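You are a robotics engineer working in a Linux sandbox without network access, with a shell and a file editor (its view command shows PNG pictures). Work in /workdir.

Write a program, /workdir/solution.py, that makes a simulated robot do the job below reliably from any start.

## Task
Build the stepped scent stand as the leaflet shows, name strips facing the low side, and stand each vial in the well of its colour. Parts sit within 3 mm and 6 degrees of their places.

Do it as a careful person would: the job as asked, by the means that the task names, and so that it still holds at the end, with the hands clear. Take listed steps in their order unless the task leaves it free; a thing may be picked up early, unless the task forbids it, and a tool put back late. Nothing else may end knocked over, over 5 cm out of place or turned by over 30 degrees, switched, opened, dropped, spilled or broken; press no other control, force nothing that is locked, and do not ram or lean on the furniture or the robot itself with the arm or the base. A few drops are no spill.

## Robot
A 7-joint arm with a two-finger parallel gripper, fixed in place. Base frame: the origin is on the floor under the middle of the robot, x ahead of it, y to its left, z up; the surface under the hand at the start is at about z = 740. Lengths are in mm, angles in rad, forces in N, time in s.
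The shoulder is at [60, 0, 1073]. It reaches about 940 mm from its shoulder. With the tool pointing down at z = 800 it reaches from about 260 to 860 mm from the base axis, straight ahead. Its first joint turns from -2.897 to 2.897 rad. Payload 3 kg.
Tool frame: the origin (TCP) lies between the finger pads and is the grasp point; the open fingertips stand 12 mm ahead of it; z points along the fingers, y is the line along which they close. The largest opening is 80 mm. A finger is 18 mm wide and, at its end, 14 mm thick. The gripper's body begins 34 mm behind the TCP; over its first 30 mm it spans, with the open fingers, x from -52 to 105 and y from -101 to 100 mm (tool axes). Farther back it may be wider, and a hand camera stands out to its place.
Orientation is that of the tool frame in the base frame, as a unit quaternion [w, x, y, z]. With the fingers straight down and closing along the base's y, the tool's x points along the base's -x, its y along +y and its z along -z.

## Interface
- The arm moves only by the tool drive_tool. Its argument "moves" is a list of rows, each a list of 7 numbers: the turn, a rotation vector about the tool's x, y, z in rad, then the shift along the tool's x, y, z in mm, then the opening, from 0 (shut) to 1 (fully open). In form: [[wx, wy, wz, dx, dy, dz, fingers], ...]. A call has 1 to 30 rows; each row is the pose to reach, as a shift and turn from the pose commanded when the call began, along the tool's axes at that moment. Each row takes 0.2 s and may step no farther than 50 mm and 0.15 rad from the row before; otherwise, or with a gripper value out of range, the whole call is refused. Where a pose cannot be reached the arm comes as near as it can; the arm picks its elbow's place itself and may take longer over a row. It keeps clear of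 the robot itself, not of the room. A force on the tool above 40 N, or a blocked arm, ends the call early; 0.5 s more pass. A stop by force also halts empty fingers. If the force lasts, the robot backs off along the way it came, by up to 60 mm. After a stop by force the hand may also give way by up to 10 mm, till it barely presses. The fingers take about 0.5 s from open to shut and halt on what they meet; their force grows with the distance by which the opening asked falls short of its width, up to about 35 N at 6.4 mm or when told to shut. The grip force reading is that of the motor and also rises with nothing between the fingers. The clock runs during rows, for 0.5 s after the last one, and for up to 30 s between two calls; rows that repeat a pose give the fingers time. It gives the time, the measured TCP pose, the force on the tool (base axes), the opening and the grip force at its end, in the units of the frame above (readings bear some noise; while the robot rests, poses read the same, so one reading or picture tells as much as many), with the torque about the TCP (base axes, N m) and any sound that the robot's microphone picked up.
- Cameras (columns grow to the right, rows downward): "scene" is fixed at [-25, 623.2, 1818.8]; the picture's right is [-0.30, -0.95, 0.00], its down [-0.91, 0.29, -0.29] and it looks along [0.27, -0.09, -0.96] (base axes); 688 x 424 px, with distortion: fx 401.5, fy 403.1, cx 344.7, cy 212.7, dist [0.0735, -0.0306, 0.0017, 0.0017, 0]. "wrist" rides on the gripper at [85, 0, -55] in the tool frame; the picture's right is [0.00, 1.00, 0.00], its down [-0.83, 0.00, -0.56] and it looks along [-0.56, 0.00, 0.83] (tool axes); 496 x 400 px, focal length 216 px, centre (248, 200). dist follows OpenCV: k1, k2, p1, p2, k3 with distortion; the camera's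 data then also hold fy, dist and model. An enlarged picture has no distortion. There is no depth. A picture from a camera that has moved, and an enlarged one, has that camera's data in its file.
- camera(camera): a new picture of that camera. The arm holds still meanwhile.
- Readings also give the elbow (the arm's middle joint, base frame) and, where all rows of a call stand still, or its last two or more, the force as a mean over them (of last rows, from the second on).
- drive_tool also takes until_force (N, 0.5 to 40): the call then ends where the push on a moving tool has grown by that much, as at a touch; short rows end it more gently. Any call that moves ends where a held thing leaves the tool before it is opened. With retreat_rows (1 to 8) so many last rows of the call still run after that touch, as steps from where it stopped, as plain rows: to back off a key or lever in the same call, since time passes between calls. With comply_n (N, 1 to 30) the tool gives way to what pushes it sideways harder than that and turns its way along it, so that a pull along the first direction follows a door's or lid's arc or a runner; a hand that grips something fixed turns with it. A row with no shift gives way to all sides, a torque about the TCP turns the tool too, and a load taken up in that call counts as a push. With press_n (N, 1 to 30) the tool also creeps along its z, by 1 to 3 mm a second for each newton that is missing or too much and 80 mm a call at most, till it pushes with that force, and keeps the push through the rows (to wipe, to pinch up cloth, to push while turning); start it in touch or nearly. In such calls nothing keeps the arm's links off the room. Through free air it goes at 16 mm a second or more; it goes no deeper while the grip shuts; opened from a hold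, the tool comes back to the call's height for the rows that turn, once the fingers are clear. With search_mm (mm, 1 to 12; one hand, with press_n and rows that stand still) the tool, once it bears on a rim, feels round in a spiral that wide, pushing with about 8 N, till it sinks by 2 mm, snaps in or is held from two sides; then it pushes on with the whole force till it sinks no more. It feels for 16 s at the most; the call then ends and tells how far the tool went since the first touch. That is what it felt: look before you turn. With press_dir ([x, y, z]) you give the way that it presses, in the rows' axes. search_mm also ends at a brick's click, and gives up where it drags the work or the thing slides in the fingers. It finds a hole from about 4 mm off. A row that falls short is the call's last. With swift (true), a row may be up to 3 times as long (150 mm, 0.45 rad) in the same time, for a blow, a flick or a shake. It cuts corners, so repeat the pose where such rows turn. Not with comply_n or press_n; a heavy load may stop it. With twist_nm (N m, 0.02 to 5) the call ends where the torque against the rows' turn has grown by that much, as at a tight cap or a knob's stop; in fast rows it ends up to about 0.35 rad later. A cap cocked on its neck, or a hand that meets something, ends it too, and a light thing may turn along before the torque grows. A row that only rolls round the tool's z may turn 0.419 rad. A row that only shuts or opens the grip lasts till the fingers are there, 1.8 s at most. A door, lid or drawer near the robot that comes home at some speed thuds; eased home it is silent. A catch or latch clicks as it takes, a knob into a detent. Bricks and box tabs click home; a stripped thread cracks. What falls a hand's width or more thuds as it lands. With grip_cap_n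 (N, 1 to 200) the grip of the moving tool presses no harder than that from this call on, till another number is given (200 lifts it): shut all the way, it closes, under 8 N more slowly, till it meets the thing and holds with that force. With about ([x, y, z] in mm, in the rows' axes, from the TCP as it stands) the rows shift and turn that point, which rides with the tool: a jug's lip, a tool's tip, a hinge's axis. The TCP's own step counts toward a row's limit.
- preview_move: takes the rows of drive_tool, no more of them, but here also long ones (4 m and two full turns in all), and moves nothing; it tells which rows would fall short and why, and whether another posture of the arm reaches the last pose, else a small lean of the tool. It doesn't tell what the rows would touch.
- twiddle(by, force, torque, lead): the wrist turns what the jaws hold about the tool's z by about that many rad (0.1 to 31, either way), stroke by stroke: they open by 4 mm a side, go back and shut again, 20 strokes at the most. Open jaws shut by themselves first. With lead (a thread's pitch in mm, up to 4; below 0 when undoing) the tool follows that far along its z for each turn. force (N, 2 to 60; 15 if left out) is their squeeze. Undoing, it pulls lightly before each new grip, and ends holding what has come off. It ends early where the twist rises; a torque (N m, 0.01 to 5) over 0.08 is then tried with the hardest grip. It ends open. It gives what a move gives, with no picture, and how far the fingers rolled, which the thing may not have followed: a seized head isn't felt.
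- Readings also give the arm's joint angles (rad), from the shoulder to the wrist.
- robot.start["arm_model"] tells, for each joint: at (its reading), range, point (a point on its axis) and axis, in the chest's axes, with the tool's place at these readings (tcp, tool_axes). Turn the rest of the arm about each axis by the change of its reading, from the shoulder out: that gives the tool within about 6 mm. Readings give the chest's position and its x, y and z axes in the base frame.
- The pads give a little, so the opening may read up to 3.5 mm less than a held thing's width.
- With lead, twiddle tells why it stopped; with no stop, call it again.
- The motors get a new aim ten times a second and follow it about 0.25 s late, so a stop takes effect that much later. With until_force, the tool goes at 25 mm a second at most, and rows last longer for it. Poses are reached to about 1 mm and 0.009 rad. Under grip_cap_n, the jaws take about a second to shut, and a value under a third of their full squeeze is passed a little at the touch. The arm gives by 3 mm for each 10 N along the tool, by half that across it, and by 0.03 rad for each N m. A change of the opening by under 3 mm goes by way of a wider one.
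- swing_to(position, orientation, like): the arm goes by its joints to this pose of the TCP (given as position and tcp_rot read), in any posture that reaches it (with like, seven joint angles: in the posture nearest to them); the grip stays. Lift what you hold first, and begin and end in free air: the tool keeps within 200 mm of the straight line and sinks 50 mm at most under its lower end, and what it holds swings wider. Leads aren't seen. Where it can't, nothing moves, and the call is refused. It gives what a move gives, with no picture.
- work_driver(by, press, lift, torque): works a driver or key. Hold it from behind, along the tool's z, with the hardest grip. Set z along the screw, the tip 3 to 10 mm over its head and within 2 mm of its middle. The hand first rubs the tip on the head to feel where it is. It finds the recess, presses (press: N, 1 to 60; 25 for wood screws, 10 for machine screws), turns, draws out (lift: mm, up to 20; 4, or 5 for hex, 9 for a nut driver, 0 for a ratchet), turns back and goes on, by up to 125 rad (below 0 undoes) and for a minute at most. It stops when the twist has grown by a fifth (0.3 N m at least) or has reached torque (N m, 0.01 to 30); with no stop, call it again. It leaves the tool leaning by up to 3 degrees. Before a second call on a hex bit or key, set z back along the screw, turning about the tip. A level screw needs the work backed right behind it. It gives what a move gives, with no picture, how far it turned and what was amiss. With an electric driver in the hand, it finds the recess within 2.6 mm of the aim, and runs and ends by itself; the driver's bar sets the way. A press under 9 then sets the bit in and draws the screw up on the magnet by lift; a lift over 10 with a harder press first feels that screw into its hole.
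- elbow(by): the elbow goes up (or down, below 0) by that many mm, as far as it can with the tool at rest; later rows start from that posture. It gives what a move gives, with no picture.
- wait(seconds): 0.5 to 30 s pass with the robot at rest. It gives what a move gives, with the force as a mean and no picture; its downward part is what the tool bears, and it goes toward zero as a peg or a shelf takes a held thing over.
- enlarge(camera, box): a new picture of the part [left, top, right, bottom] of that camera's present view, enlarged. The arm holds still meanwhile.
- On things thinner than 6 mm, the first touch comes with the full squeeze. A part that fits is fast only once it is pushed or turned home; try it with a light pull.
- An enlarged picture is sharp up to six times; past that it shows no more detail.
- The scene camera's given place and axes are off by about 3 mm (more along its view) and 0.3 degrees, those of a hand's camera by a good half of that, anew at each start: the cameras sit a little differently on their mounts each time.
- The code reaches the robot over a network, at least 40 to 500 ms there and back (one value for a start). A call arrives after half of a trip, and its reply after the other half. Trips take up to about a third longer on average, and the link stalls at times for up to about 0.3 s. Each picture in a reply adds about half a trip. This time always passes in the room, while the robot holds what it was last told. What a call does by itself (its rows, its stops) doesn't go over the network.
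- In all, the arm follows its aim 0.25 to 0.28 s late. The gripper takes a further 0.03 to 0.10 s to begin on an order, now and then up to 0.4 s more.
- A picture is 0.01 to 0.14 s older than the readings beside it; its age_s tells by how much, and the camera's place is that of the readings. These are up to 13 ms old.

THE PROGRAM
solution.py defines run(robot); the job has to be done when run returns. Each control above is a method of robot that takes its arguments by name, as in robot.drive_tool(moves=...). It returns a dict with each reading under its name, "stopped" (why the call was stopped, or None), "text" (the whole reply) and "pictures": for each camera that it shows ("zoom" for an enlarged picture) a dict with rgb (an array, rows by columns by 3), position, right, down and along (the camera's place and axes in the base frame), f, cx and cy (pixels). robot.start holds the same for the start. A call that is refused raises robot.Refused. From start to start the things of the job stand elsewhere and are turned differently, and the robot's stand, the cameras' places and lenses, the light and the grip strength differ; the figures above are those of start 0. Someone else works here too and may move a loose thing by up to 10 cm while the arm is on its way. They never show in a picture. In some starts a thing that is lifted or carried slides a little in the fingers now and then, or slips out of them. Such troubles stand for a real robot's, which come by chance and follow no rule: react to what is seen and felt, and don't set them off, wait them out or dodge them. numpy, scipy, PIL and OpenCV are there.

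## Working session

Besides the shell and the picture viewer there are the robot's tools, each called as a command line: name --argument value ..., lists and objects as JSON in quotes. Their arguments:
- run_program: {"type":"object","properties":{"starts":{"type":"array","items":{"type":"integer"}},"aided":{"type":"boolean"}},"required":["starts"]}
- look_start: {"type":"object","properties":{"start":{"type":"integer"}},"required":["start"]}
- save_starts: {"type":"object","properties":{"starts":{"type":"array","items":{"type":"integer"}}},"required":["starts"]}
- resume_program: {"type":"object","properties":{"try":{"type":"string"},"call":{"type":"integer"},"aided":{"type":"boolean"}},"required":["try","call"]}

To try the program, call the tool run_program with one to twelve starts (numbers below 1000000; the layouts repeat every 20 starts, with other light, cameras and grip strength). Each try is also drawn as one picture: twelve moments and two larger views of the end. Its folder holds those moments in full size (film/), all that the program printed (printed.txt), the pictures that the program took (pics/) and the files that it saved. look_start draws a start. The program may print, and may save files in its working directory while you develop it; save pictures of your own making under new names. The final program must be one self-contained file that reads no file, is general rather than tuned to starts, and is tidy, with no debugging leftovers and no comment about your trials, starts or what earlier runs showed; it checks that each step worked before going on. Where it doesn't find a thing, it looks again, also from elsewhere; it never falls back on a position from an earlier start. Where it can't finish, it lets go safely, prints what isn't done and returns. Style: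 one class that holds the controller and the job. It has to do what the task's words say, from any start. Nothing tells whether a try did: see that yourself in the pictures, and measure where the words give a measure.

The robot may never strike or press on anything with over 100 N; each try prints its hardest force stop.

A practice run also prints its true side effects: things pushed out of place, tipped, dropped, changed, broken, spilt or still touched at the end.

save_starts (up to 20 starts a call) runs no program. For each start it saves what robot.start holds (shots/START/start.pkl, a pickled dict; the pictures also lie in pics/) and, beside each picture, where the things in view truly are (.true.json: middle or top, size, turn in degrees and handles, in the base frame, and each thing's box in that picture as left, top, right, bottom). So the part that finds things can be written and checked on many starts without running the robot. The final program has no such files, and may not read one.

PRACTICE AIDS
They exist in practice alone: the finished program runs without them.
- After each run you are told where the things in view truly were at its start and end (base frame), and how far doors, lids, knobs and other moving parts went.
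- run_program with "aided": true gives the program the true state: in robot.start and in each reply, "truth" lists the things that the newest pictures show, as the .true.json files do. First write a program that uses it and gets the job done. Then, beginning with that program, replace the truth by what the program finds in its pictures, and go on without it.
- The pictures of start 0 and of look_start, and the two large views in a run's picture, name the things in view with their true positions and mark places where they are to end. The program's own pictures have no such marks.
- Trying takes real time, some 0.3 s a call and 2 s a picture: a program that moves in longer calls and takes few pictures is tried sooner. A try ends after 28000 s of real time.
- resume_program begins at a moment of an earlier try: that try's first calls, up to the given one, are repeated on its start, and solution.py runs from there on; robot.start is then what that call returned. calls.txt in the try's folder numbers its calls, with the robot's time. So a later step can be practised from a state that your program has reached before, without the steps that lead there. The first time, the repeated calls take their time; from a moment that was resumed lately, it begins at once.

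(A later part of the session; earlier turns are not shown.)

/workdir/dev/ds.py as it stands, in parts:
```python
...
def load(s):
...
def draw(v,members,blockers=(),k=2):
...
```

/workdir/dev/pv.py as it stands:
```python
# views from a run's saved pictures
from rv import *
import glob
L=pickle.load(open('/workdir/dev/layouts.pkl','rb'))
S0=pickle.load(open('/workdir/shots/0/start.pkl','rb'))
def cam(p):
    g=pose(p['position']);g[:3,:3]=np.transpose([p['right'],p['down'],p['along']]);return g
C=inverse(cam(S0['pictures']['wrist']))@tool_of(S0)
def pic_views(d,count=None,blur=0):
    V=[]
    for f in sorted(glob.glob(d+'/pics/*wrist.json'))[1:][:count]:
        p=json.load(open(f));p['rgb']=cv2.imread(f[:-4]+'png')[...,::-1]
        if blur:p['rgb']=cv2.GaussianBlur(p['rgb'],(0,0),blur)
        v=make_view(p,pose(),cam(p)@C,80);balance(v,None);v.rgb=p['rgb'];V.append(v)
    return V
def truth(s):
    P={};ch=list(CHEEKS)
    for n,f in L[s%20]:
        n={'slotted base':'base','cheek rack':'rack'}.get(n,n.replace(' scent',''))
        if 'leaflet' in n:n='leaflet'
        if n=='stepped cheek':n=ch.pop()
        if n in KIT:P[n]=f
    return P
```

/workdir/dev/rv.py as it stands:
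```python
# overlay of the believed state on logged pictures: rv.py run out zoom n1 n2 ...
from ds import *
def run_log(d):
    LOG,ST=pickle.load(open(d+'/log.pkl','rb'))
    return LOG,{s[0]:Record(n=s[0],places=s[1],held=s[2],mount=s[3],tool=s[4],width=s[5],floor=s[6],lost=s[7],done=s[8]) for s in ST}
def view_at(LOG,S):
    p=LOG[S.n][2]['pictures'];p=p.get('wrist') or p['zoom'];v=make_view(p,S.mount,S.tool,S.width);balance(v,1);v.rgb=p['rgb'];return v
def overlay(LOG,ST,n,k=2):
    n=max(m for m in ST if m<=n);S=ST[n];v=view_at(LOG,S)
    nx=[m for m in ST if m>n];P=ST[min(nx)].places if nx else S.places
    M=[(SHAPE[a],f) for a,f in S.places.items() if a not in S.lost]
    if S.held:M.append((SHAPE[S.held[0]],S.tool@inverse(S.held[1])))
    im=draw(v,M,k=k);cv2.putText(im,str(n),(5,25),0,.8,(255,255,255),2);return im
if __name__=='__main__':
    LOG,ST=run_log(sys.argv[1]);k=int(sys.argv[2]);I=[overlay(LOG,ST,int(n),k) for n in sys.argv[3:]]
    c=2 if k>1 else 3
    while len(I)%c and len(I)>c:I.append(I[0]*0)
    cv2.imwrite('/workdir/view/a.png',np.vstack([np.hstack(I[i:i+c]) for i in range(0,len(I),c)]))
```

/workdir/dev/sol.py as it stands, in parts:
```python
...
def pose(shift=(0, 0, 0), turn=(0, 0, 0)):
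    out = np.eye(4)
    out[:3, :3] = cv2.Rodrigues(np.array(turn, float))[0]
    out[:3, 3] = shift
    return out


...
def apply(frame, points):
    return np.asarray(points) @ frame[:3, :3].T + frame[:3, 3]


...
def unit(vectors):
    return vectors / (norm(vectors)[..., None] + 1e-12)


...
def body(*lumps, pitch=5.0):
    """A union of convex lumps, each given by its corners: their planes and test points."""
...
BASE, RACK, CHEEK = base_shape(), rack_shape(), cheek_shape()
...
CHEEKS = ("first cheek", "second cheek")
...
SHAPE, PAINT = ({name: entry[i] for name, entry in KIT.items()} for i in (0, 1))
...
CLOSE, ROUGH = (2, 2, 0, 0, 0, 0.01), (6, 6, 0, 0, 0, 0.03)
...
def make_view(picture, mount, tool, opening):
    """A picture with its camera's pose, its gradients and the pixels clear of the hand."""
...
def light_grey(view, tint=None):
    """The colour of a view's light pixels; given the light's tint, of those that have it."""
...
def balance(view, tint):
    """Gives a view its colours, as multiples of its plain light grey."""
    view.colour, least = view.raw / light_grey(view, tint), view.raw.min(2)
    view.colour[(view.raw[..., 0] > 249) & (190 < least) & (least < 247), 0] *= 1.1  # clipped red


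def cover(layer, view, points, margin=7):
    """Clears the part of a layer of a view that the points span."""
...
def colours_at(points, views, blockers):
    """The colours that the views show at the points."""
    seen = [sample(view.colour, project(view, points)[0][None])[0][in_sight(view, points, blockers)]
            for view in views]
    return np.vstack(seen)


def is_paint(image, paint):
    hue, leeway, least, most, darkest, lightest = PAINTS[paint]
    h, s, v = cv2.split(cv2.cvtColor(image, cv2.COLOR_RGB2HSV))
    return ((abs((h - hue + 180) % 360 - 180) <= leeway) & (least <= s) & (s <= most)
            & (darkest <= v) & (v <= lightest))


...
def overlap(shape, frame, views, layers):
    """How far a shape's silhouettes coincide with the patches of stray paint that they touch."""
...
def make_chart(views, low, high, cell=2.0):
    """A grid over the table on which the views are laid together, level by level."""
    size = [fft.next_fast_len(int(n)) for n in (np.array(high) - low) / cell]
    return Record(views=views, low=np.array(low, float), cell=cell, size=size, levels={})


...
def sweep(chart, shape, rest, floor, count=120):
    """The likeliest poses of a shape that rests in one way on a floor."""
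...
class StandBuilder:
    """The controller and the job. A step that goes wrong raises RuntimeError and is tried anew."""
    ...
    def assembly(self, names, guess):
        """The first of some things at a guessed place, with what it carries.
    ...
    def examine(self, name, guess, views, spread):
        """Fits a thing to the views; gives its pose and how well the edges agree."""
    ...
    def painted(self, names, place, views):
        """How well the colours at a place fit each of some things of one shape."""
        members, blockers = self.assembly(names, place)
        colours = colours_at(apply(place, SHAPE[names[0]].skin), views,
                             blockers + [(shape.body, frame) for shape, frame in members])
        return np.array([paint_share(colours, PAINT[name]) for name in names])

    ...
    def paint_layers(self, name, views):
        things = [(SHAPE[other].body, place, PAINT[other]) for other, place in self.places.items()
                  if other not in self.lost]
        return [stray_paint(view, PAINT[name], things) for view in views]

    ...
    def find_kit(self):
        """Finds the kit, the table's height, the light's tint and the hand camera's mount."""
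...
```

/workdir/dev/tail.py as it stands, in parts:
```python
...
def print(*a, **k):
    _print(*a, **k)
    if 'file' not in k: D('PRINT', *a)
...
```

View /tmp/m.png

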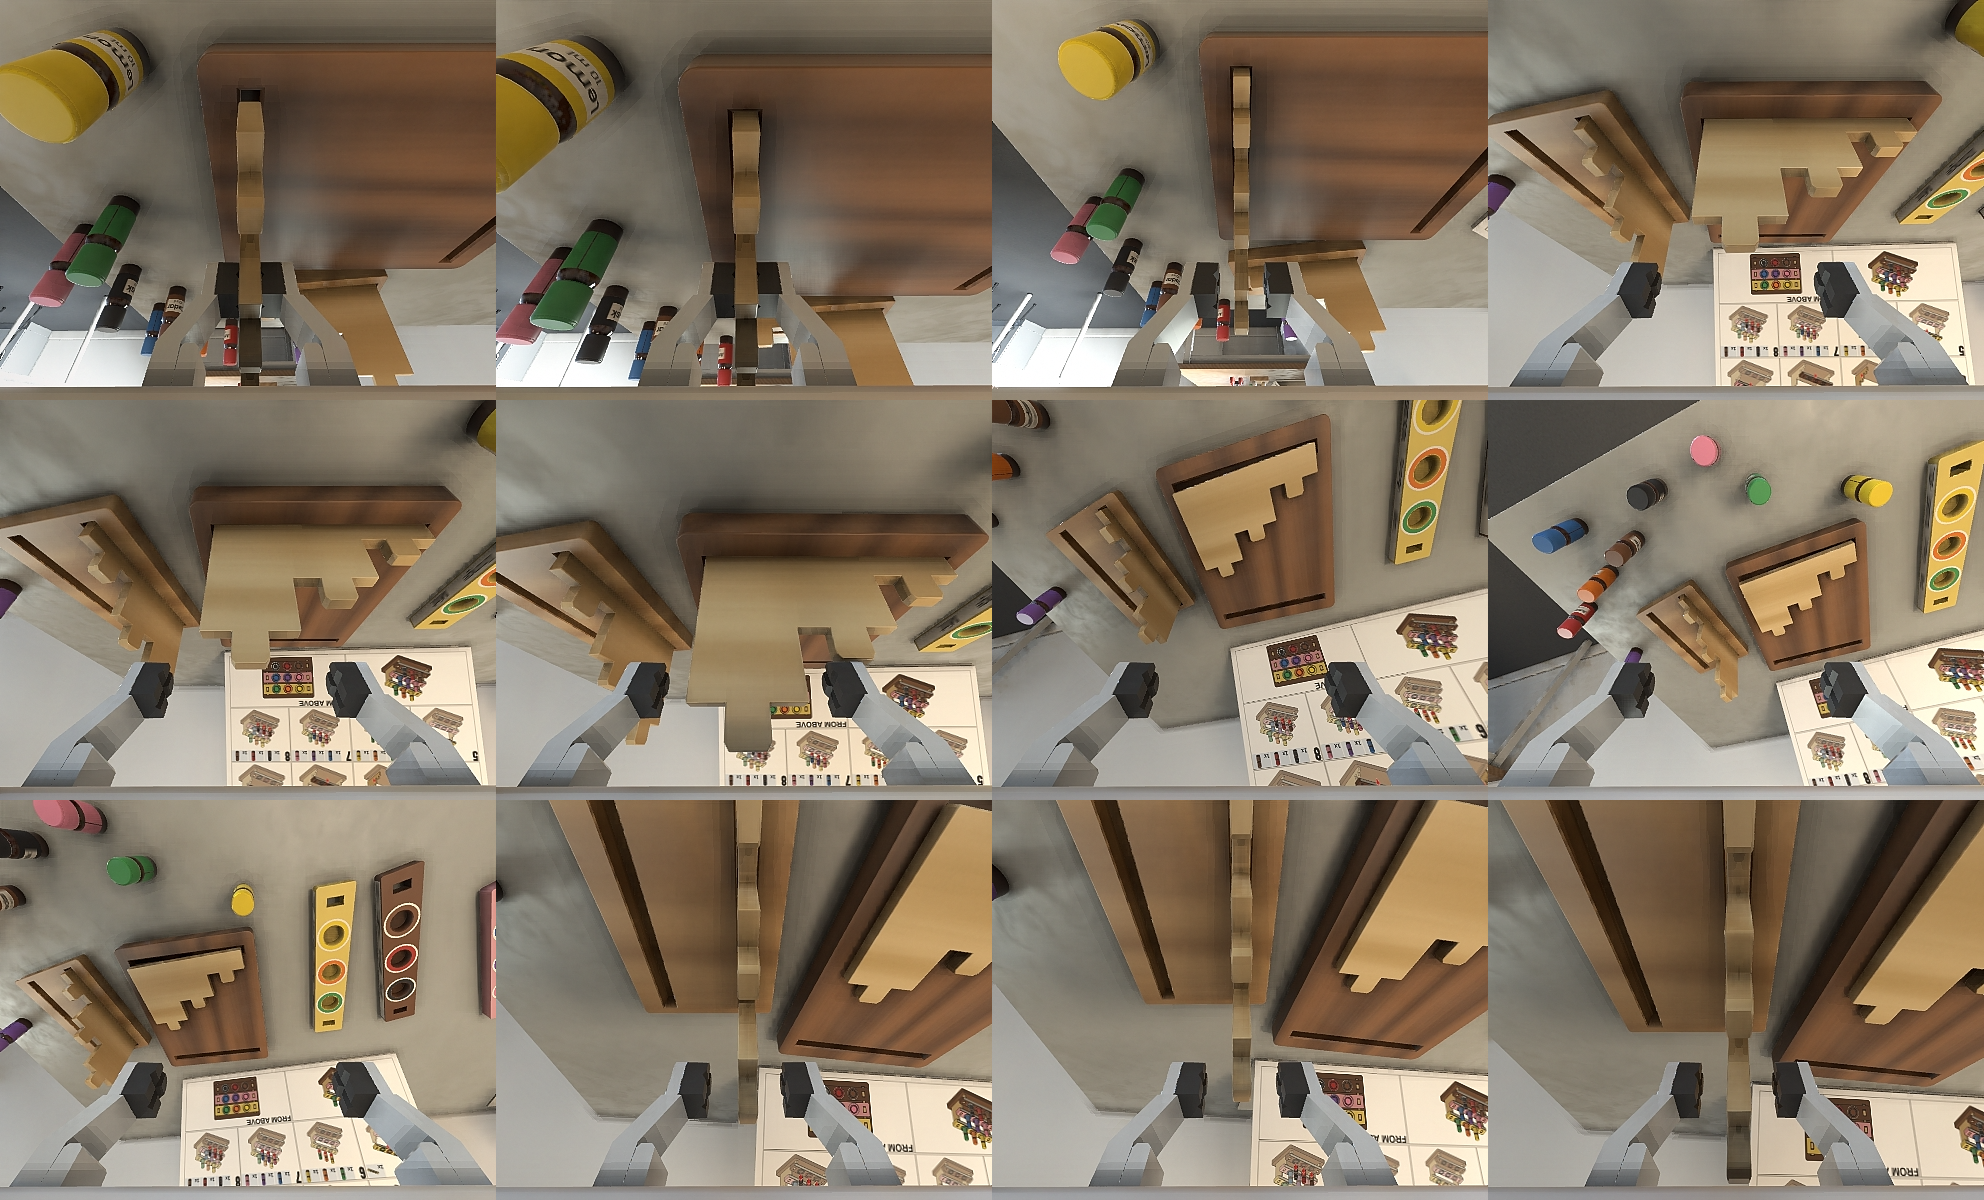

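```bash
cd /workdir && cat src/d_vision.py
```

```text
# ---------------------------------------------------------------- seeing

OPPONENT = np.float32([[0.33, 0.34, 0.33], [0.7, -0.7, 0], [0.45, 0.45, -0.9]])
FAINT_EDGE = 2.5  # grey levels per pixel
FINEST = 0.5  # offsets of edges count in pixels, or in this length where a pixel is smaller
ABSENT, DOUBTFUL, SURE, PLAIN = 0.15, 0.28, 0.4, 0.58  # shares of edges that the pictures bear out

# Expected errors of a pose: along and about the base axes, and in the fingers the tool's axes.
CLOSE, ROUGH = (2, 2, 0, 0, 0, 0.01), (6, 6, 0, 0, 0, 0.03)
LOOSE, ASKEW = (2, 2, 2, 0.02, 0.02, 0.02), (5, 5, 6, 0.1, 0.1, 0.05)
FIRM, SLID = (0.7, 0.15, 0.7, 0.003, 0.01, 0.003), (4, 0.3, 4, 0.005, 0.1, 0.005)


def project(view, points):
    """Pixels and depths of points."""
    local = apply(inverse(view.camera), points)
    depth = local[..., 2].clip(1e-3)
    return local[..., :2] * view.f / depth[..., None] + view.centre, depth


def sample(image, pixels, blend=cv2.INTER_LINEAR):
    return cv2.remap(image, pixels.clip(-9, 9999).astype(np.float32), None, blend)


def make_view(picture, mount, tool, opening):
    """A picture with its camera's pose, its gradients and the pixels clear of the hand."""
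    given = pose(picture["position"])
    given[:3, :3] = np.transpose([picture["right"], picture["down"], picture["along"]])
    view = Record(given=given, camera=given @ mount, f=picture["f"], tool=tool,
                  centre=np.array([picture["cx"], picture["cy"]]) - 0.5)
    view.raw = cv2.GaussianBlur(np.float32(picture["rgb"]), (0, 0), 0.7)
    view.clear = np.pad(np.ones(np.subtract(view.raw.shape[:2], 6), np.uint8), 3)
    for lump in fingers(round(opening)).lumps + HAND.lumps[:1]:
        cover(view.clear, view, apply(tool, lump[lump[:, 2] > -40]))
    channels = view.raw @ OPPONENT.T
    view.slopes = [cv2.Scharr(channels, cv2.CV_32F, *way, scale=1 / 32) for way in ((1, 0), (0, 1))]
    return view


def light_grey(view, tint=None):
    """The colour of a view's light pixels; given the light's tint, of those that have it."""
    rgb = view.raw[view.clear > 0]
    untinted = rgb if tint is None else rgb / tint
    least, most = untinted.min(1), untinted.max(1)
    light = least >= 0.5 * np.percentile(least, 90)
    plain = light & (least > 0.8 * most)
    return np.median(rgb[light if tint is None or plain.sum() < 500 else plain], 0).clip(1)


def balance(view, tint):
    """Gives a view its colours, as multiples of its plain light grey."""
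    view.colour, least = view.raw / light_grey(view, tint), view.raw.min(2)
    view.colour[(view.raw[..., 0] > 249) & (190 < least) & (least < 247), 0] *= 1.1  # clipped red


def cover(layer, view, points, margin=7):
    """Clears the part of a layer of a view that the points span."""
    pixels, depth = project(view, points)
    if (depth > 5).any():
        hull = cv2.convexHull(pixels[depth > 5].astype(np.int32))
        cv2.fillConvexPoly(layer, hull, 0)
        cv2.polylines(layer, [hull], True, 0, margin)


def in_sight(view, points, blockers):
    """Which points the picture shows; blockers are pairs of body and pose."""
    pixels, depth = project(view, points)
    seen = (sample(view.clear, pixels[None], cv2.INTER_NEAREST)[0] > 0) & (depth > 35)
    eye = view.camera[:3, 3]
    rays = unit(points - eye)
    for solid, frame in blockers:
        middle = apply(frame, solid.centre) - eye
        near = seen & (middle @ middle - (rays @ middle) ** 2 < solid.radius ** 2)
        if near.any():
            seen[near] = ~hides(solid, frame, eye, points[near])
    return seen


def outline(shape, frame, eye):
    """A shape's edge samples that the eye does not merely graze, and its round parts' flanks."""
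    x, y, _ = eye = apply(inverse(frame), eye)
    points = shape.edges[:, :3]
    edges = [shape.edges[outside(shape.body, points + 12 * unit(eye - points)) > 0.8]]
    for (radius, z), side in product(shape.drums if np.hypot(x, y) > 15 else [], (-1, 1)):
        angle = np.arctan2(y, x) + side * np.arccos(radius / np.hypot(x, y))
        edges.append([[radius * np.cos(angle), radius * np.sin(angle), z, 0, 0, 1]])
    edges = np.concatenate(edges)
    return apply(frame, edges[:, :3]), edges[:, 3:] @ frame[:3, :3].T


def match_edges(view, members, blockers, floor, centre, spread):
    """Looks across each visible edge of the members (shape, pose) for edges in the picture.

    Gives, per sample, the offsets and strengths of the edges found, the sample's weight,
    and how its offset follows a twist of the members about the centre.
    """
    eye, axes = view.camera[:3, 3], view.camera[:3, :3]
    points, ways = map(np.vstack, zip(*[outline(*member, eye) for member in members]))
    seen = points[:, 2] > floor + 1.5
    if seen.any():
        seen &= in_sight(view, points, [(s.body, frame) for s, frame in members] + blockers)
    if not seen.any():
        return None
    points, ways = points[seen], ways[seen]
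    pixels, depth = project(view, points)
    along = project(view, points + ways)[0] - pixels
    weight, along = norm(along).clip(0, 1), unit(along)
    across = along[:, ::-1] * (1, -1)
    pull = np.c_[across * view.f, -np.sum(across * (pixels - view.centre), 1)] @ axes.T
    pull /= depth[:, None]
    grain = (FINEST * view.f / depth).clip(1)[:, None]
    jacobian = np.hstack([pull, np.cross(points - centre, pull)]) / grain

    reach = np.ceil(np.clip(2.5 * norm(jacobian * spread).max() + 3, 4, 40))
    offsets = np.arange(-reach, reach + 0.1, 0.5)
    probes = pixels[:, None] + offsets[:, None] * (grain * across)[:, None]
    gx, gy = (sample(slope, probes, cv2.INTER_CUBIC) for slope in view.slopes)
    total = np.sum(gx ** 2 + gy ** 2, 2)
    power = np.sum((gx * across[:, :1, None] + gy * across[:, 1:, None]) ** 2, 2)
    before, here, after = power[:, :-2], power[:, 1:-1], power[:, 2:]
    strength = (4 * power - 3 * total).clip(0) / (total + FAINT_EDGE ** 2)
    strength *= np.sqrt(power / (ndimage.maximum_filter1d(power, 13) + 1e-9))
    strength = strength[:, 1:-1] * (here > before) * (here >= after)
    where = offsets[1:-1] + 0.25 * (after - before) / (2 * here - before - after).clip(1e-6)
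    best = np.argsort(-strength, 1)[:, :8]
    return (np.take_along_axis(where, best, 1).clip(-99, 99), np.take_along_axis(strength, best, 1),
            weight, jacobian)


def pull_of_edges(where, strength, weight, moved, blur):
    """Each sample's offset to its likeliest edge, and how far to trust that."""
    vote = strength * np.exp(-0.5 * ((where - moved[:, None]) / blur) ** 2)
    return where[np.arange(len(where)), vote.argmax(1)], vote.max(1) * weight


def fit(members, views, blockers, floor, spread, rounds=2):
    """Moves the members as one onto their edges in the views.

    spread holds the expected errors along and about the base axes. Gives the motion,
    the share of the visible edges that the pictures bear out, and their amount.
    """
    spread = np.array(spread, float) + 1e-6
    centre = apply(members[0][1], members[0][0].body.centre)
    chance = np.random.default_rng(0)
    twist = np.zeros(6)
    result = Record(motion=pose(), score=0.0, amount=0.0)
    for lap in range(rounds):
        moved = [(shape, nudge(twist, centre) @ frame) for shape, frame in members]
        found = [match_edges(view, moved, blockers, floor, centre, spread / (1 + 2 * lap))
                 for view in views]
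        if not any(found):
            break
        where, strength, weight, jacobian = map(np.concatenate, zip(*filter(None, found)))
        step = np.zeros(6)
        scatter = np.median(norm(jacobian * spread))
        some = chance.permutation(len(where))[:200]
        for scale in (1.2, 0.6, 0.3) if lap == 0 and scatter > 0.7 else ():
            trials = step + np.vstack([np.zeros(6), chance.normal(size=(300, 6))]) * spread * scale
            miss = np.float32(where[some]) - np.float32(trials @ jacobian[some].T)[..., None]
            blur = max(1, 0.3 * scale * float(scatter))
            votes = strength[some] * np.exp(-0.5 * (miss / blur) ** 2)
            step = trials[np.argmax(votes.max(2) @ weight[some] / weight[some].sum()
                                    - 0.003 * np.sum((trials / spread) ** 2, 1))]
        for blur in (1.5, 1.5, 1.2, 1.2, 1.0, 1.0, 0.8, 0.8):
            offset, trust = pull_of_edges(where, strength, weight, jacobian @ step, blur)
            step = np.linalg.solve(jacobian.T * trust @ jacobian + np.diag(spread ** -2),
                                   jacobian.T @ (trust * offset) - twist / spread ** 2)
        twist += step
        result = Record(motion=nudge(twist, centre), score=trust.sum() / weight.sum(),
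                        amount=weight.sum())
    return result


def weight_of_evidence(found):
    return found.score * found.amount ** 0.2


def ring_masked(place, views, blockers):
    """From -1 to 1, how far the ring round a well is hidden where a vial in it would hide it."""
    bare, masked = (fit([(WELL_RING, place)], views, blockers + vial, -np.inf, (1, 1, 0, 0, 0, 0))
                    for vial in ([], [(VIAL.body, place)]))
    behind = max(bare.amount - masked.amount, 0)
    shown = np.clip(bare.score * bare.amount - masked.score * masked.amount, 0, behind)
    return (masked.score * behind - 2 * shown) / (behind + 10)


def fit_in_hand(shape, frame, view, blockers, down):
    """The motion of a part between the fingers, from a view given in the tool's frame.

    Any motion but a slide downward has to be borne out the better, the larger it is.
    """
    def refit(start, *spreads):
        for spread in spreads:
            found = fit([(shape, start @ frame)], [view], blockers, -np.inf, spread, 3)
            start = found.motion = found.motion @ start
        return found

    def credit(found):
        shift = found.motion[:3, 3]
        oddness = norm(shift - max(shift @ down, 0) * down) / 30 + norm(turn_of(found.motion))
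        return weight_of_evidence(found) / (1 + oddness)

    firm = refit(pose(), FIRM)
    slides = [*product((0, 7, 14, 21), (0, -5, 5, -12, 12)), (0, -20), (0, 20)]
    slid = max((refit(pose(drop * down * (1, 0, 1), swing * DEG * Y), SLID, FIRM)
                for drop, swing in slides), key=credit)
    found = slid if credit(slid) > 1.05 * credit(firm) else firm
    return found.motion if found.amount > 45 and found.score > DOUBTFUL else pose()


def calibrate(members, views, blockers, floor, mount):
    """One step of fitting the camera's mount to the finger pads and to things on the table.

    Gives the new mount, the table's rise and each member's motion.
    """
    spread = np.array([3] * 3 + [0.01] * 3 + [10] + [5, 5, 0.05] * len(members))
    normal, target = np.diag(spread ** -2), np.zeros(len(spread))
    target[:6] = -np.r_[mount[:3, 3], turn_of(mount)] / spread[:6] ** 2
    sights = [(i, member, view) for (i, member), view in product(enumerate(members), views)]
    sights += [(None, (PADS, view.tool), Record(**{**vars(view), "clear": view.clear | 1}))
               for view in views]
    for i, (shape, frame), view in sights:
        alone = fit([(shape, frame)], [view], blockers, floor, (2, 2, 2, 0, 0, 0.005), rounds=1)
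        moved = alone.motion @ frame
        centre, eye, axes = frame[:3, 3], view.camera[:3, 3], view.camera[:3, :3]
        found = match_edges(view, [(shape, moved)], blockers, floor, centre, 0)
        if alone.score < 0.35 or alone.amount < 20 or not found:
            continue
        *edges, jacobian = found
        offset, trust = pull_of_edges(*edges, np.zeros(len(jacobian)), 0.8)
        offset += jacobian @ np.r_[moved[:3, 3] - centre, turn_of(alone.motion)]
        rows = np.zeros((len(offset), len(spread)))
        rows[:, :3] = -jacobian[:, :3] @ axes
        rows[:, 3:6] = -(jacobian[:, 3:] + np.cross(centre - eye, jacobian[:, :3])) @ axes
        if i is not None:
            rows[:, [7 + 3 * i, 8 + 3 * i, 6, 9 + 3 * i]] = jacobian[:, [0, 1, 2, 5]]
        normal += rows.T * trust @ rows
        target += rows.T @ (trust * offset)
    step = np.linalg.solve(normal, target)
    motions = [nudge(np.array([x, y, step[6], 0, 0, yaw]), frame[:3, 3])
               for (x, y, yaw), (_, frame) in zip(step[7:].reshape(-1, 3), members)]
    return mount @ pose(step[:3], step[3:6]), step[6], motions


def colours_at(points, views, blockers):
    """The colours that the views show at the points."""
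    seen = [sample(view.colour, project(view, points)[0][None])[0][in_sight(view, points, blockers)]
            for view in views]
    return np.vstack(seen)


def is_paint(image, paint):
    hue, leeway, least, most, darkest, lightest = PAINTS[paint]
    h, s, v = cv2.split(cv2.cvtColor(image, cv2.COLOR_RGB2HSV))
    return ((abs((h - hue + 180) % 360 - 180) <= leeway) & (least <= s) & (s <= most)
            & (darkest <= v) & (v <= lightest))


def paint_share(colours, paint):
    return is_paint(colours[None], paint).mean() if len(colours) else 0.0


def stray_paint(view, paint, things):
    """Per pixel, 1 for paint that the things (body, pose, paint) do not account for.

    Elsewhere it is 0 on things of a like colour, -0.5 on other things and -1 beside them.
    """
    telling, bare = view.clear.copy(), view.clear.copy()
    for solid, frame, own in things:
        for lump in solid.lumps:
            cover(bare, view, apply(frame, lump))
            if own == paint or {own, paint} <= {"brown", "beech"}:
                cover(telling, view, apply(frame, lump))
    painted = is_paint(view.colour, "deep black" if paint == "black" else paint) * telling
    painted = cv2.morphologyEx(painted, cv2.MORPH_OPEN, np.ones((3, 3)))
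    painted = cv2.morphologyEx(painted, cv2.MORPH_CLOSE, np.ones((13, 13)))
    return cv2.GaussianBlur(np.where(painted, 1, np.float32(bare + telling) / -2), (0, 0), 2)


def tumble(shape, views, layers, low, high, count=30):
    """Poses, turned anyhow between two corners, that lay a shape on the views' stray paint."""
    def cover_of(points):
        return sum(sample(layer, project(view, points)[0])
                   for view, layer in zip(views, layers)).mean(1)

    def scored(frames):
        points = probes @ frames[:, :3, :3].transpose(0, 2, 1) + frames[:, None, :3, 3]
        return cover_of(points) - (low[2] - points[..., 2].min(1)).clip(0) / 20

    def jolts(number, shift, turn):
        frames = np.tile(pose(), (number, 1, 1))
        frames[:, :3, :3] = Rotation.from_rotvec(chance.normal(0, turn, (number, 3))).as_matrix()
        frames[:, :3, 3] = chance.normal(0, shift, (number, 3))
        return frames

    chance, solid = np.random.default_rng(0), shape.body
    probes = 0.9 * (chance.permutation(solid.points)[:50] - solid.centre)
    seeds = chance.uniform(low, high, (8, 30000, 1, 3))
    seeds = seeds.reshape(-1, 3)[np.argsort(np.concatenate([cover_of(s) for s in seeds]))[-100:]]
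    frames = jolts(6000, solid.radius / 4, 3)
    frames[:, :3, 3] += np.tile(seeds, (60, 1))
    frames = frames[np.argsort(scored(frames))[-2 * count:]]
    for shift in (12, 12, 8, 8, 6, 4, 3, 2):
        trials = frames[:, None] @ np.concatenate([[pose()], jolts(50, shift, shift / 40)])
        best = scored(trials.reshape(-1, 4, 4)).reshape(len(frames), -1).argmax(1)
        frames = trials[np.arange(len(frames)), best]
    return list(frames[np.argsort(-scored(frames))[:count]] @ pose(-solid.centre))


def overlap(shape, frame, views, layers):
    """How far a shape's silhouettes coincide with the patches of stray paint that they touch."""
    both, either = 0, 1
    for view, layer in zip(views, layers):
        beside = view.clear.copy()
        for lump in shape.body.lumps:
            cover(beside, view, apply(frame, lump), margin=1)
        shadow = (view.clear > beside) & (abs(layer) > 0.02)
        if shadow.any():
            patches = cv2.connectedComponents(np.uint8(layer > 0.02))[1]
            paint = np.isin(patches, np.unique(patches[shadow])) & (patches > 0)
            both, either = both + np.sum(paint & shadow), either + np.sum(paint | shadow)
    return both / either


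def lookalikes(shape):
    """Turns about a shape's middle and slides along it that change its outline little."""
    solid = shape.body
    along, *across = np.eye(3)[np.argsort(-np.ptp(solid.points, axis=0))]
    twists = [np.r_[0, 0, 0, quarters * np.pi / 2 * along] for quarters in (1, 2, 3)]
    twists += [np.r_[0, 0, 0, np.pi * axis] for axis in across]
    twists += [np.r_[share * solid.radius * along, 0, 0, 0]
               for share in (-0.45, -0.3, -0.15, 0.15, 0.3, 0.45)]
    return [nudge(twist, solid.centre) for twist in twists]


def make_chart(views, low, high, cell=2.0):
    """A grid over the table on which the views are laid together, level by level."""
    size = [fft.next_fast_len(int(n)) for n in (np.array(high) - low) / cell]
    return Record(views=views, low=np.array(low, float), cell=cell, size=size, levels={})


def flatten(chart, view, image, z):
    """A picture laid on the chart at height z, and how much each cell of it counts."""
    plane = np.array([[chart.cell, 0, chart.low[0]], [0, chart.cell, chart.low[1]],
                      [0, 0, z], [0, 0, 1]])
    lens = np.array([[view.f, 0, view.centre[0]], [0, view.f, view.centre[1]], [0, 0, 1]])
    warp = lens @ inverse(view.camera)[:3] @ plane
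    flat, clear = (cv2.warpPerspective(layer, warp, chart.size,
                                       flags=cv2.INTER_LINEAR | cv2.WARP_INVERSE_MAP)
                   for layer in (image, view.clear))
    columns, rows = (np.arange(n, dtype=np.float32) for n in chart.size)
    a, b, c = map(float, warp[2])
    depth = a * columns + b * rows[:, None] + c
    detail = float(view.f ** 2 * max(view.camera[2, 3] - z, 1)) / depth.clip(30) ** 3
    return flat, clear * (depth > 30) * detail.clip(0, 0.5)


def edge_map(chart, z):
    """Edges that the views agree on at height z: unit numbers with twice the edge's angle."""
    if z not in chart.levels:
        total, weights = 0, 0.03
        for view in chart.views:
            flat, weight = flatten(chart, view, view.colour @ (160 * OPPONENT.T), z)
            gx, gy = (cv2.Scharr(flat, cv2.CV_32F, *way, scale=1 / 32) for way in ((1, 0), (0, 1)))
            xx, yy, xy = (cv2.transform(p, np.ones((1, 3))) for p in (gx * gx, gy * gy, gx * gy))
            total += (yy - xx - 2j * xy) * (weight / (xx + yy + 2 * FAINT_EDGE ** 2))
            weights += weight
        chart.levels[z] = fft.fft2(total / weights)
    return chart.levels[z]


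def sweep(chart, shape, rest, floor, count=120):
    """The likeliest poses of a shape that rests in one way on a floor."""
    points, ways = outline(shape, rest, 1e4 * Z)
    shown = (abs(ways[:, 2]) < 0.5) & (points[:, 2] > 1.5)
    shown &= ~hides(shape.body, rest, 1e4 * Z, points)
    points, ways = points[shown], ways[shown]
    tall = points[:, 2].max() > 70
    if not tall:
        top = points[:, 2] > points[:, 2].max() - 12
        points, ways = points[top], ways[top]
        points[:, 2] = np.median(points[:, 2])
    round_about = bool(shape.drums) and rest[2, 2] > 0.9
    radius = norm(points[:, :2]).max()
    best = np.full(chart.size[::-1], -1, np.float32)
    heading = np.zeros_like(best)
    for yaw in [0] if round_about else np.arange(0, 2 * np.pi, 2 * chart.cell / radius):
        turn = pose(turn=yaw * Z)
        cells = np.round(apply(turn, points)[:, :2] / chart.cell).astype(int) % chart.size
        twice = (apply(turn, ways) @ (1, 1j, 0)) ** 2
        spectrum = 0
        for z in np.unique(points[:, 2].round()):
            stencil = np.zeros(best.shape, np.complex64)
            level = points[:, 2].round() == z
            np.add.at(stencil, (cells[level, 1], cells[level, 0]), twice[level])
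            spectrum += edge_map(chart, round(floor + z)) * fft.fft2(stencil).conj()
        score = fft.ifft2(spectrum).real
        heading[score > best] = yaw
        best = np.maximum(best, score)
    peaks = np.argwhere((best == ndimage.maximum_filter(best, 9)) & (best > 0.05 * len(points)))
    peaks = sorted(peaks, key=lambda peak: -best[tuple(peak)])[:count]
    return [pose((*(chart.low + peak[::-1] * chart.cell), floor), heading[tuple(peak)] * Z) @ rest
            for peak in peaks]
```

```bash
cd /workdir && cat dev/ds.py && cat > dev/t56.py <<'EOF'
# replay of 050_start389 from its pictures
from pv import *
d='runs/050_start389'
N=[int(os.path.basename(f)[:3]) for f in sorted(glob.glob(d+'/pics/*wrist.json'))[1:]]
if not os.path.exists('/tmp/389.pkl'):
    V=pic_views(d,11)
    B=StandBuilder(Record(start=S0,Refused=KeyError));Q=[V];B.survey=lambda:Q.pop(0);B.find_kit()
    pickle.dump((B.places,B.mount,B.floor,B.tint),open('/tmp/389.pkl','wb'))
def fresh():
    B=StandBuilder(Record(start=S0,Refused=KeyError))
    B.places,B.mount,B.floor,B.tint=pickle.load(open('/tmp/389.pkl','rb'));B.lost=set()
    return B
def vw(n,B):
    f=d+'/pics/%03d_wrist.json'%n;p=json.load(open(f));p['rgb']=cv2.imread(f[:-4]+'png')[...,::-1]
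    v=make_view(p,B.mount,cam(p)@C,80);balance(v,B.tint);v.rgb=p['rgb'];return v
if __name__=='__main__':
    B=fresh()
    for n,p in B.places.items():print(n,p[:3,3].round())
EOF
OMP_NUM_THREADS=1 python3 dev/t56.py
```

```text
import sys; sys.path.insert(0,'/workdir/dev')
import pickle,time,json
from sol import *
np.set_printoptions(suppress=True,linewidth=170,precision=2)
def tool_of(r):
    q=r['tcp_rot'];T=pose(r['position']);T[:3,:3]=Rotation.from_quat([*q[1:],q[0]]).as_matrix();return T
def load(s):
    L=pickle.load(open(f'/workdir/runs/008_start{s}/log.pkl','rb'))
    T={};V=[]
    for r in L:
        t=r.get('truth',[])
        if isinstance(t,dict): t=t.get('things',t)
        for x in t: T[x['name'],tuple(x['centre'])]=x
        if 'position' in r: last=r
        if 'wrist' in r['pictures']: V.append(make_view(r['pictures']['wrist'],pose(),tool_of(last),last['width'])); V[-1].rgb=r['pictures']['wrist']['rgb']
    return V,[(x['name'],pose((*x['centre'][:2],x['foot_top_z'][0]),x['yaw']*DEG*Z)) for x in T.values()]
def draw(v,members,blockers=(),k=2):
    im=cv2.resize(v.rgb[...,::-1].copy(),None,fx=k,fy=k,interpolation=cv2.INTER_CUBIC)
    B=[(s.body,f) for s,f in members]+list(blockers)
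    for s,f in members:
        P,_=outline(s,f,v.camera[:3,3]);P=P[in_sight(v,P,B)]
        for u in project(v,P)[0]: 
            u=np.round((u+.5)*k-.5).astype(int); im[u[1],u[0]]=(0,255,0)
    return imTraceback (most recent call last):
  File "/workdir/dev/t56.py", line 4, in <module>
    N=[int(os.path.basename(f)[:3]) for f in sorted(glob.glob(d+'/pics/*wrist.json'))[1:]]
           ^^
NameError: name 'os' is not defined. Did you forget to import 'os'?
```

```bash
cd /workdir && sed -i 's/^from pv import \*/from pv import *\nimport os/' dev/t56.py && OMP_NUM_THREADS=1 python3 dev/t56.py && cat > dev/t57.py <<'EOF'
from t56 import *
B=fresh()
far=max(CHEEKS,key=lambda c:B.places[c][0,3]);print(far)
base=B.places['base']
V=[vw(n,B) for n in (114,117,119)]
# true pose: flat on base
best=None
B.lost={far}
for rest in CHEEK.rests[1:]:
    chart=make_chart(V,(400,100),(1000,700))
    for g in sweep(chart,CHEEK,rest,B.floor+22,4):
        f=B.examine(far,g,V,ROUGH);print(f.pose[:3,3].round(),'%.2f %d'%(f.score,f.amount),B.painted([far],f.pose,V))
        if not best or f.score>best.score:best=f
m,bl=B.assembly([far],best.pose)
c=colours_at(apply(best.pose,CHEEK.skin),V,bl+[(CHEEK.body,best.pose)])
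h=cv2.cvtColor(c[None],cv2.COLOR_RGB2HSV)[0];print(np.percentile(h,[5,25,50,75,95],axis=0))
lay=B.paint_layers(far,V);print('overlap',overlap(CHEEK,best.pose,V,lay))
cv2.imwrite('/tmp/a.png',np.vstack([np.hstack([draw(v,[(CHEEK,best.pose)],k=1) for v in V]),np.hstack([cv2.cvtColor(np.uint8((l+1)*127),cv2.COLOR_GRAY2BGR) for l in lay])]))
pickle.dump(best.pose,open('/tmp/389true.pkl','wb'))
print(B.tint,[light_grey(v,B.tint) for v in V])
EOF
OMP_NUM_THREADS=1 python3 dev/t57.py
```

```text
base [710. 393. 740.]
top note shelf [573. 504. 740.]
base note shelf [481. 562. 740.]
heart note shelf [395. 680. 740.]
first cheek [800. 270. 744.]
second cheek [852. 233. 744.]
rack [826. 252. 740.]
leaflet [812. 661. 740.]
yellow vial [542. 348. 740.]
pink vial [575. 188. 740.]
blue vial [716.  60. 740.]
purple vial [923. 163. 740.]
orange vial [767. 103. 740.]
black vial [633. 143. 740.]
green vial [585. 245. 740.]
brown vial [703. 129. 740.]
red vial [844.  78. 740.]
second cheek
[645. 326. 766.] 0.82 652 [1.]
[586. 336. 766.] 0.33 654 [0.62]
[705. 316. 766.] 0.31 592 [0.83]
[634. 438. 766.] 0.30 683 [0.39]
[645. 326. 766.] 0.54 666 [0.75]
[753. 316. 766.] 0.30 647 [0.72]
[620. 321. 766.] 0.28 719 [0.58]
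[798. 453. 766.] 0.19 559 [0.16]
[[34.96  0.31  0.98]
 [35.6   0.33  1.06]
 [35.86  0.35  1.26]
 [36.35  0.37  1.32]
 [37.46  0.4   1.38]]
overlap 0.0
[0.63 0.59 0.51] [array([139.46, 130.56, 112.45], dtype=float32), array([159.14, 150.14, 131.07], dtype=float32), array([163.82, 153.15, 131.99], dtype=float32)]
```

View /tmp/a.png

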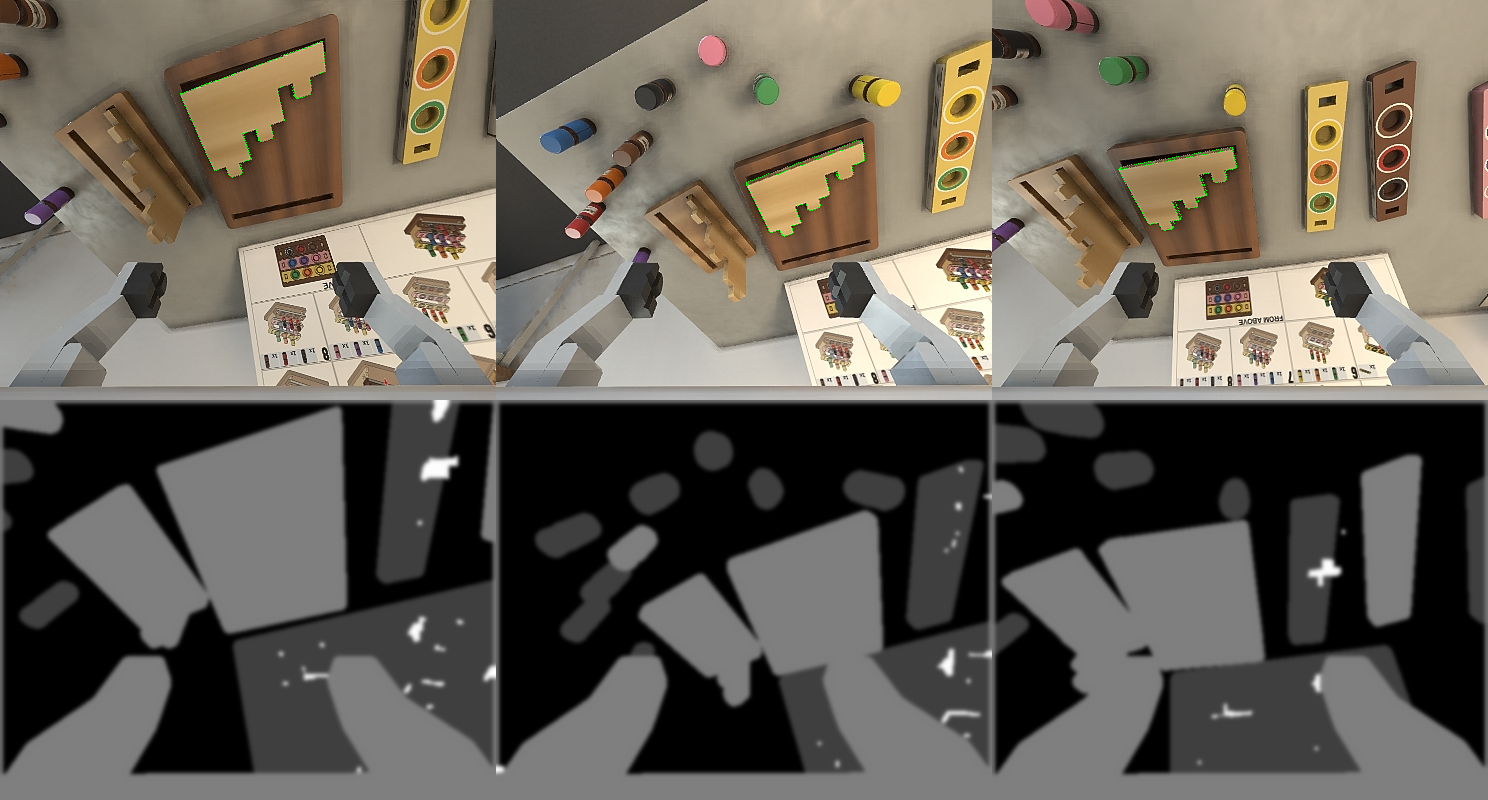

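```bash
cd /workdir && cat > dev/t58.py <<'EOF'
# share of the base's / brown shelf's / rack's / cheek's pixels that pass as the other wood only
from pv import *
import os
for d in sys.argv[1:]:
    s=int(d.split('start')[1]);V=pic_views(d,11);T=truth(s)
    tint=np.median([unit(light_grey(v)) for v in V],0);out=[]
    for v in V:balance(v,tint)
    for n in ('base','base note shelf','first cheek','rack'):
        H=[];worst=0
        for v in V:
            m=v.clear.copy()
            for l in SHAPE[n].body.lumps:cover(m,v,apply(T[n],l),1)
            m=cv2.erode(np.uint8(v.clear>m),np.ones((9,9)))
            for o in T:
                if o!=n and not(n in CHEEKS and (o=='rack' or o in CHEEKS)):
                    for l in SHAPE[o].body.lumps:cover(m,v,apply(T[o],l))
            if m.sum()>500:
                c=v.colour[m>0];H.append(c);a,b=is_paint(c[None],'beech'),is_paint(c[None],'brown')
                worst=max(worst,(a&~b).mean() if PAINT[n]=='brown' else (b&~a).mean())
        c=np.vstack(H)[None];h=cv2.cvtColor(c,cv2.COLOR_RGB2HSV)[0];a,b=is_paint(c,'beech'),is_paint(c,'brown')
        out.append('%s h%s be%.2f br%.2f w%.2f'%(n[-4:],np.percentile(h[:,0],[10,50,90]).round().astype(int),(a&~b).mean(),(b&~a).mean(),worst))
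    print(s,*out,sep=' | ')
EOF
OMP_NUM_THREADS=1 python3 dev/t58.py runs/050_start3* runs/047_start* 2>&1 | tail -22
```

```text
372 | base h[15 23 26] be0.04 br0.56 w0.77 | helf h[ 7 19 25] be0.00 br0.69 w0.01 | heek h[32 33 35] be0.93 br0.00 w0.00 | rack h[31 32 34] be0.60 br0.00 w0.00
373 | base h[22 24 25] be0.00 br0.58 w0.01 | helf h[ 9 21 24] be0.01 br0.66 w0.03 | heek h[33 34 37] be0.98 br0.00 w0.00 | rack h[29 31 32] be0.08 br0.00 w0.00
376 | base h[16 23 26] be0.00 br0.59 w0.01 | helf h[ 9 20 31] be0.00 br0.69 w0.00 | heek h[33 34 36] be0.96 br0.00 w0.00 | rack h[30 31 33] be0.25 br0.00 w0.00
377 | base h[15 23 25] be0.00 br0.65 w0.00 | helf h[10 21 25] be0.00 br0.69 w0.01 | heek h[32 33 35] be0.93 br0.00 w0.00 | rack h[29 30 32] be0.09 br0.00 w0.03
381 | base h[20 23 26] be0.00 br0.66 w0.00 | helf h[ 7 20 23] be0.01 br0.64 w0.01 | heek h[33 35 36] be0.99 br0.00 w0.00 | rack h[30 32 33] be0.45 br0.00 w0.00
384 | base h[22 23 25] be0.00 br0.75 w0.00 | helf h[10 21 23] be0.01 br0.69 w0.05 | heek h[33 33 35] be0.97 br0.00 w0.00 | rack h[29 30 31] be0.01 br0.00 w0.02
386 | base h[22 24 25] be0.00 br0.62 w0.01 | helf h[14 21 27] be0.01 br0.68 w0.04 | heek h[33 35 38] be0.97 br0.00 w0.00 | rack h[30 31 32] be0.15 br0.00 w0.00
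387 | base h[22 24 25] be0.00 br0.64 w0.04 | helf h[ 8 20 24] be0.00 br0.66 w0.00 | heek h[33 34 36] be0.97 br0.00 w0.00 | rack h[29 31 32] be0.32 br0.00 w0.00
388 | base h[19 23 25] be0.00 br0.63 w0.01 | helf h[10 21 24] be0.01 br0.66 w0.02 | heek h[33 34 35] be0.96 br0.00 w0.00 | rack h[29 31 32] be0.07 br0.00 w0.00
389 | base h[18 23 24] be0.00 br0.81 w0.01 | helf h[11 20 24] be0.00 br0.72 w0.01 | heek h[32 33 34] be0.89 br0.00 w0.00 | rack h[28 30 31] be0.00 br0.00 w0.00
350 | base h[22 24 26] be0.00 br0.49 w0.00 | helf h[ 9 20 26] be0.02 br0.68 w0.10 | heek h[33 34 37] be0.99 br0.00 w0.00 | rack h[30 31 33] be0.26 br0.00 w0.00
351 | base h[19 23 25] be0.00 br0.73 w0.01 | helf h[ 9 20 23] be0.00 br0.72 w0.01 | heek h[32 33 36] be0.96 br0.00 w0.00 | rack h[29 31 33] be0.21 br0.00 w0.00
352 | base h[17 23 25] be0.01 br0.78 w0.57 | helf h[ 7 20 23] be0.00 br0.75 w0.00 | heek h[33 33 34] be0.98 br0.00 w0.00 | rack h[29 30 31] be0.05 br0.00 w0.00
353 | base h[21 23 24] be0.00 br0.79 w0.00 | helf h[ 9 20 23] be0.03 br0.66 w0.15 | heek h[32 33 36] be0.95 br0.00 w0.00 | rack h[28 30 31] be0.04 br0.00 w0.03
354 | base h[19 24 26] be0.00 br0.53 w0.01 | helf h[10 21 24] be0.00 br0.66 w0.01 | heek h[32 34 39] be0.96 br0.00 w0.00 | rack h[29 31 33] be0.27 br0.00 w0.00
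355 | base h[20 23 24] be0.00 br0.83 w0.00 | helf h[10 20 22] be0.02 br0.70 w0.06 | heek h[32 33 34] be0.91 br0.00 w0.00 | rack h[29 30 32] be0.06 br0.00 w0.00
356 | base h[17 23 25] be0.00 br0.64 w0.02 | helf h[10 20 23] be0.00 br0.71 w0.03 | heek h[32 34 36] be0.94 br0.00 w0.00 | rack h[29 30 32] be0.11 br0.00 w0.01
357 | base h[18 23 25] be0.12 br0.66 w0.82 | helf h[ 9 21 24] be0.00 br0.69 w0.00 | heek h[32 33 36] be0.94 br0.00 w0.00 | rack h[29 30 32] be0.24 br0.00 w0.00
358 | base h[20 24 25] be0.02 br0.52 w0.28 | helf h[11 21 23] be0.00 br0.73 w0.00 | heek h[32 33 34] be0.92 br0.00 w0.00 | rack h[30 31 32] be0.12 br0.00 w0.00
359 | base h[20 23 25] be0.00 br0.73 w0.01 | helf h[10 20 22] be0.00 br0.70 w0.01 | heek h[33 33 34] be0.98 br0.00 w0.00 | rack h[29 30 32] be0.14 br0.00 w0.00
```

```bash
cd /workdir && cat dev/ev.sh; echo ---; cat dev/chaos.py; echo ---; grep -l "slipped out" runs/*/dbg.txt | while read f; do d=$(dirname $f); [ -f $d/log.pkl ] && grep "slipped out" $f | sed "s|^\([0-9]*\) PRINT At the [a-z ]*: the \(.*\) slipped out.|$(basename $d):\1 \2|"; done | tr '\n' ';'; df -h /workdir | tail -1
```

```text
#!/bin/bash
# events of runs
for d in "$@"; do echo "== $d"; grep -h "SLID\|DROP\|FOUND\|PRINT\|END\|TAKE.*cost [0-9][0-9]\|Error" $d/dbg.txt | grep -v "slipped out" | sed 's/  */ /g;s/\[ /[/g;s/PRINT At the //;s/ lost set()//;s/\.0\b//g;s/ note//g;s/[(),]//g' | cut -c1-150 | awk '{k=$0;sub(/^[0-9]+ /,"",k);sub(/ [0-9]+s$/,"",k); if(!(k in s))print; s[k]=1}'; done
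---
_B0 = _B
class _B(_B0):
    dropped = ()
    def travel(s, target, opening):
        if s.held and s.held.name not in s.dropped:
            s.dropped += (s.held.name,)
            rng = np.random.default_rng(int(abs(s.robot.start['position'][0]) * 10) + len(s.dropped))
            if rng.random() < _P[s.held.name.split()[-1]]:
                s.rise(); room, load = s.room(), s.load()
                path = route(room, load, free_above(room, load, s.aim), free_above(room, load, target))
                aims = paced([s.aim, *path], 35, .125)[:22]; k = int(len(aims) * rng.uniform(.15, .9))
                rows = [[*turn_of(t), *t[:3, 3], 0 if i < k else (s.held.width + 8) / 80] for i, t in enumerate(inverse(s.aim) @ aims[:k + 2])]
                s.read(s.robot.drive_tool(moves=np.array(rows).tolist())); s.aim = s.tool
                D('DROP', s.held.name, (s.tool @ inverse(s.held.pose))[:3, 3]); s.drive([s.aim] * 3)
        return super().travel(target, opening)
    def find_lost(s):
        l = set(s.lost); t = _tm.process_time(); super().find_lost()
        D('FOUND', [(n, s.places[n][:3, 3].round().tolist(), s.places[n][2, :3].round(2).tolist()) for n in l - s.lost], 'lost', s.lost, '%.0fs' % (_tm.process_time() - t))
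    def to_do(s):
        r = [n for n in super().to_do() if _P[n.split()[-1]] >= 0]
        return [n for n in r if not ('vial' in n and s.fails.get(n, 0) > 3 and not s.held)]
    fails = {}
    def step(s, n):
        try: return super().step(n)
        except RuntimeError: s.fails[n] = s.fails.get(n, 0) + 1; raise
def print(*a, **k):
    if 'file' in k: _print(*a, **k)
    else: D('PRINT', *a)
---
010_start2:112 heart note shelf;017_start44:133 base note shelf;017_start44:242 top note shelf;017_start45:143 orange vial;017_start45:188 green vial;017_start46:137 heart note shelf;020_start20:37 first cheek;020_start67:41 second cheek;020_start70:43 second cheek;020_start70:223 first cheek;020_start73:38 first cheek;020_start73:109 base note shelf;020_start73:159 heart note shelf;020_start73:182 heart note shelf;020_start73:230 top note shelf;022_start67:172 green vial;022_start67:246 orange vial;022_start67:270 black vial;022_start67:347 yellow vial;022_start67:394 blue vial;022_start67:475 pink vial;022_start67:573 brown vial;022_start70:197 orange vial;022_start70:309 yellow vial;022_start70:412 blue vial;022_start70:477 purple vial;022_start70:643 black vial;024_start70:97 base note shelf;024_start70:230 orange vial;024_start70:280 yellow vial;024_start70:352 purple vial;024_start70:394 pink vial;024_start70:492 red vial;025_start68:384 pink vial;025_start70:110 base note shelf;026_start128:166 green vial;026_start138:146 top note shelf;035_start1023:66 first cheek;035_start1040:137 top note shelf;038_start206:406 red vial;039_start222:232 yellow vial;039_start222:334 purple vial;039_start222:382 pink vial;039_start222:454 black vial;039_start222:508 red vial;039_start222:555 brown vial;039_start226:239 top note shelf;039_start226:334 yellow vial;039_start226:398 purple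 vial;039_start226:449 pink vial;039_start226:522 black vial;039_start226:574 red vial;039_start226:615 brown vial;039_start230:224 yellow vial;039_start230:272 yellow vial;039_start230:373 purple vial;039_start230:426 pink vial;039_start230:559 black vial;039_start230:674 red vial;039_start230:819 brown vial;039_start234:97 base note shelf;039_start234:166 top note shelf;039_start234:265 yellow vial;039_start234:367 purple vial;039_start234:442 pink vial;039_start234:487 black vial;039_start234:618 red vial;039_start234:696 brown vial;/dev/vda        252G   16G   67G  19% /
```

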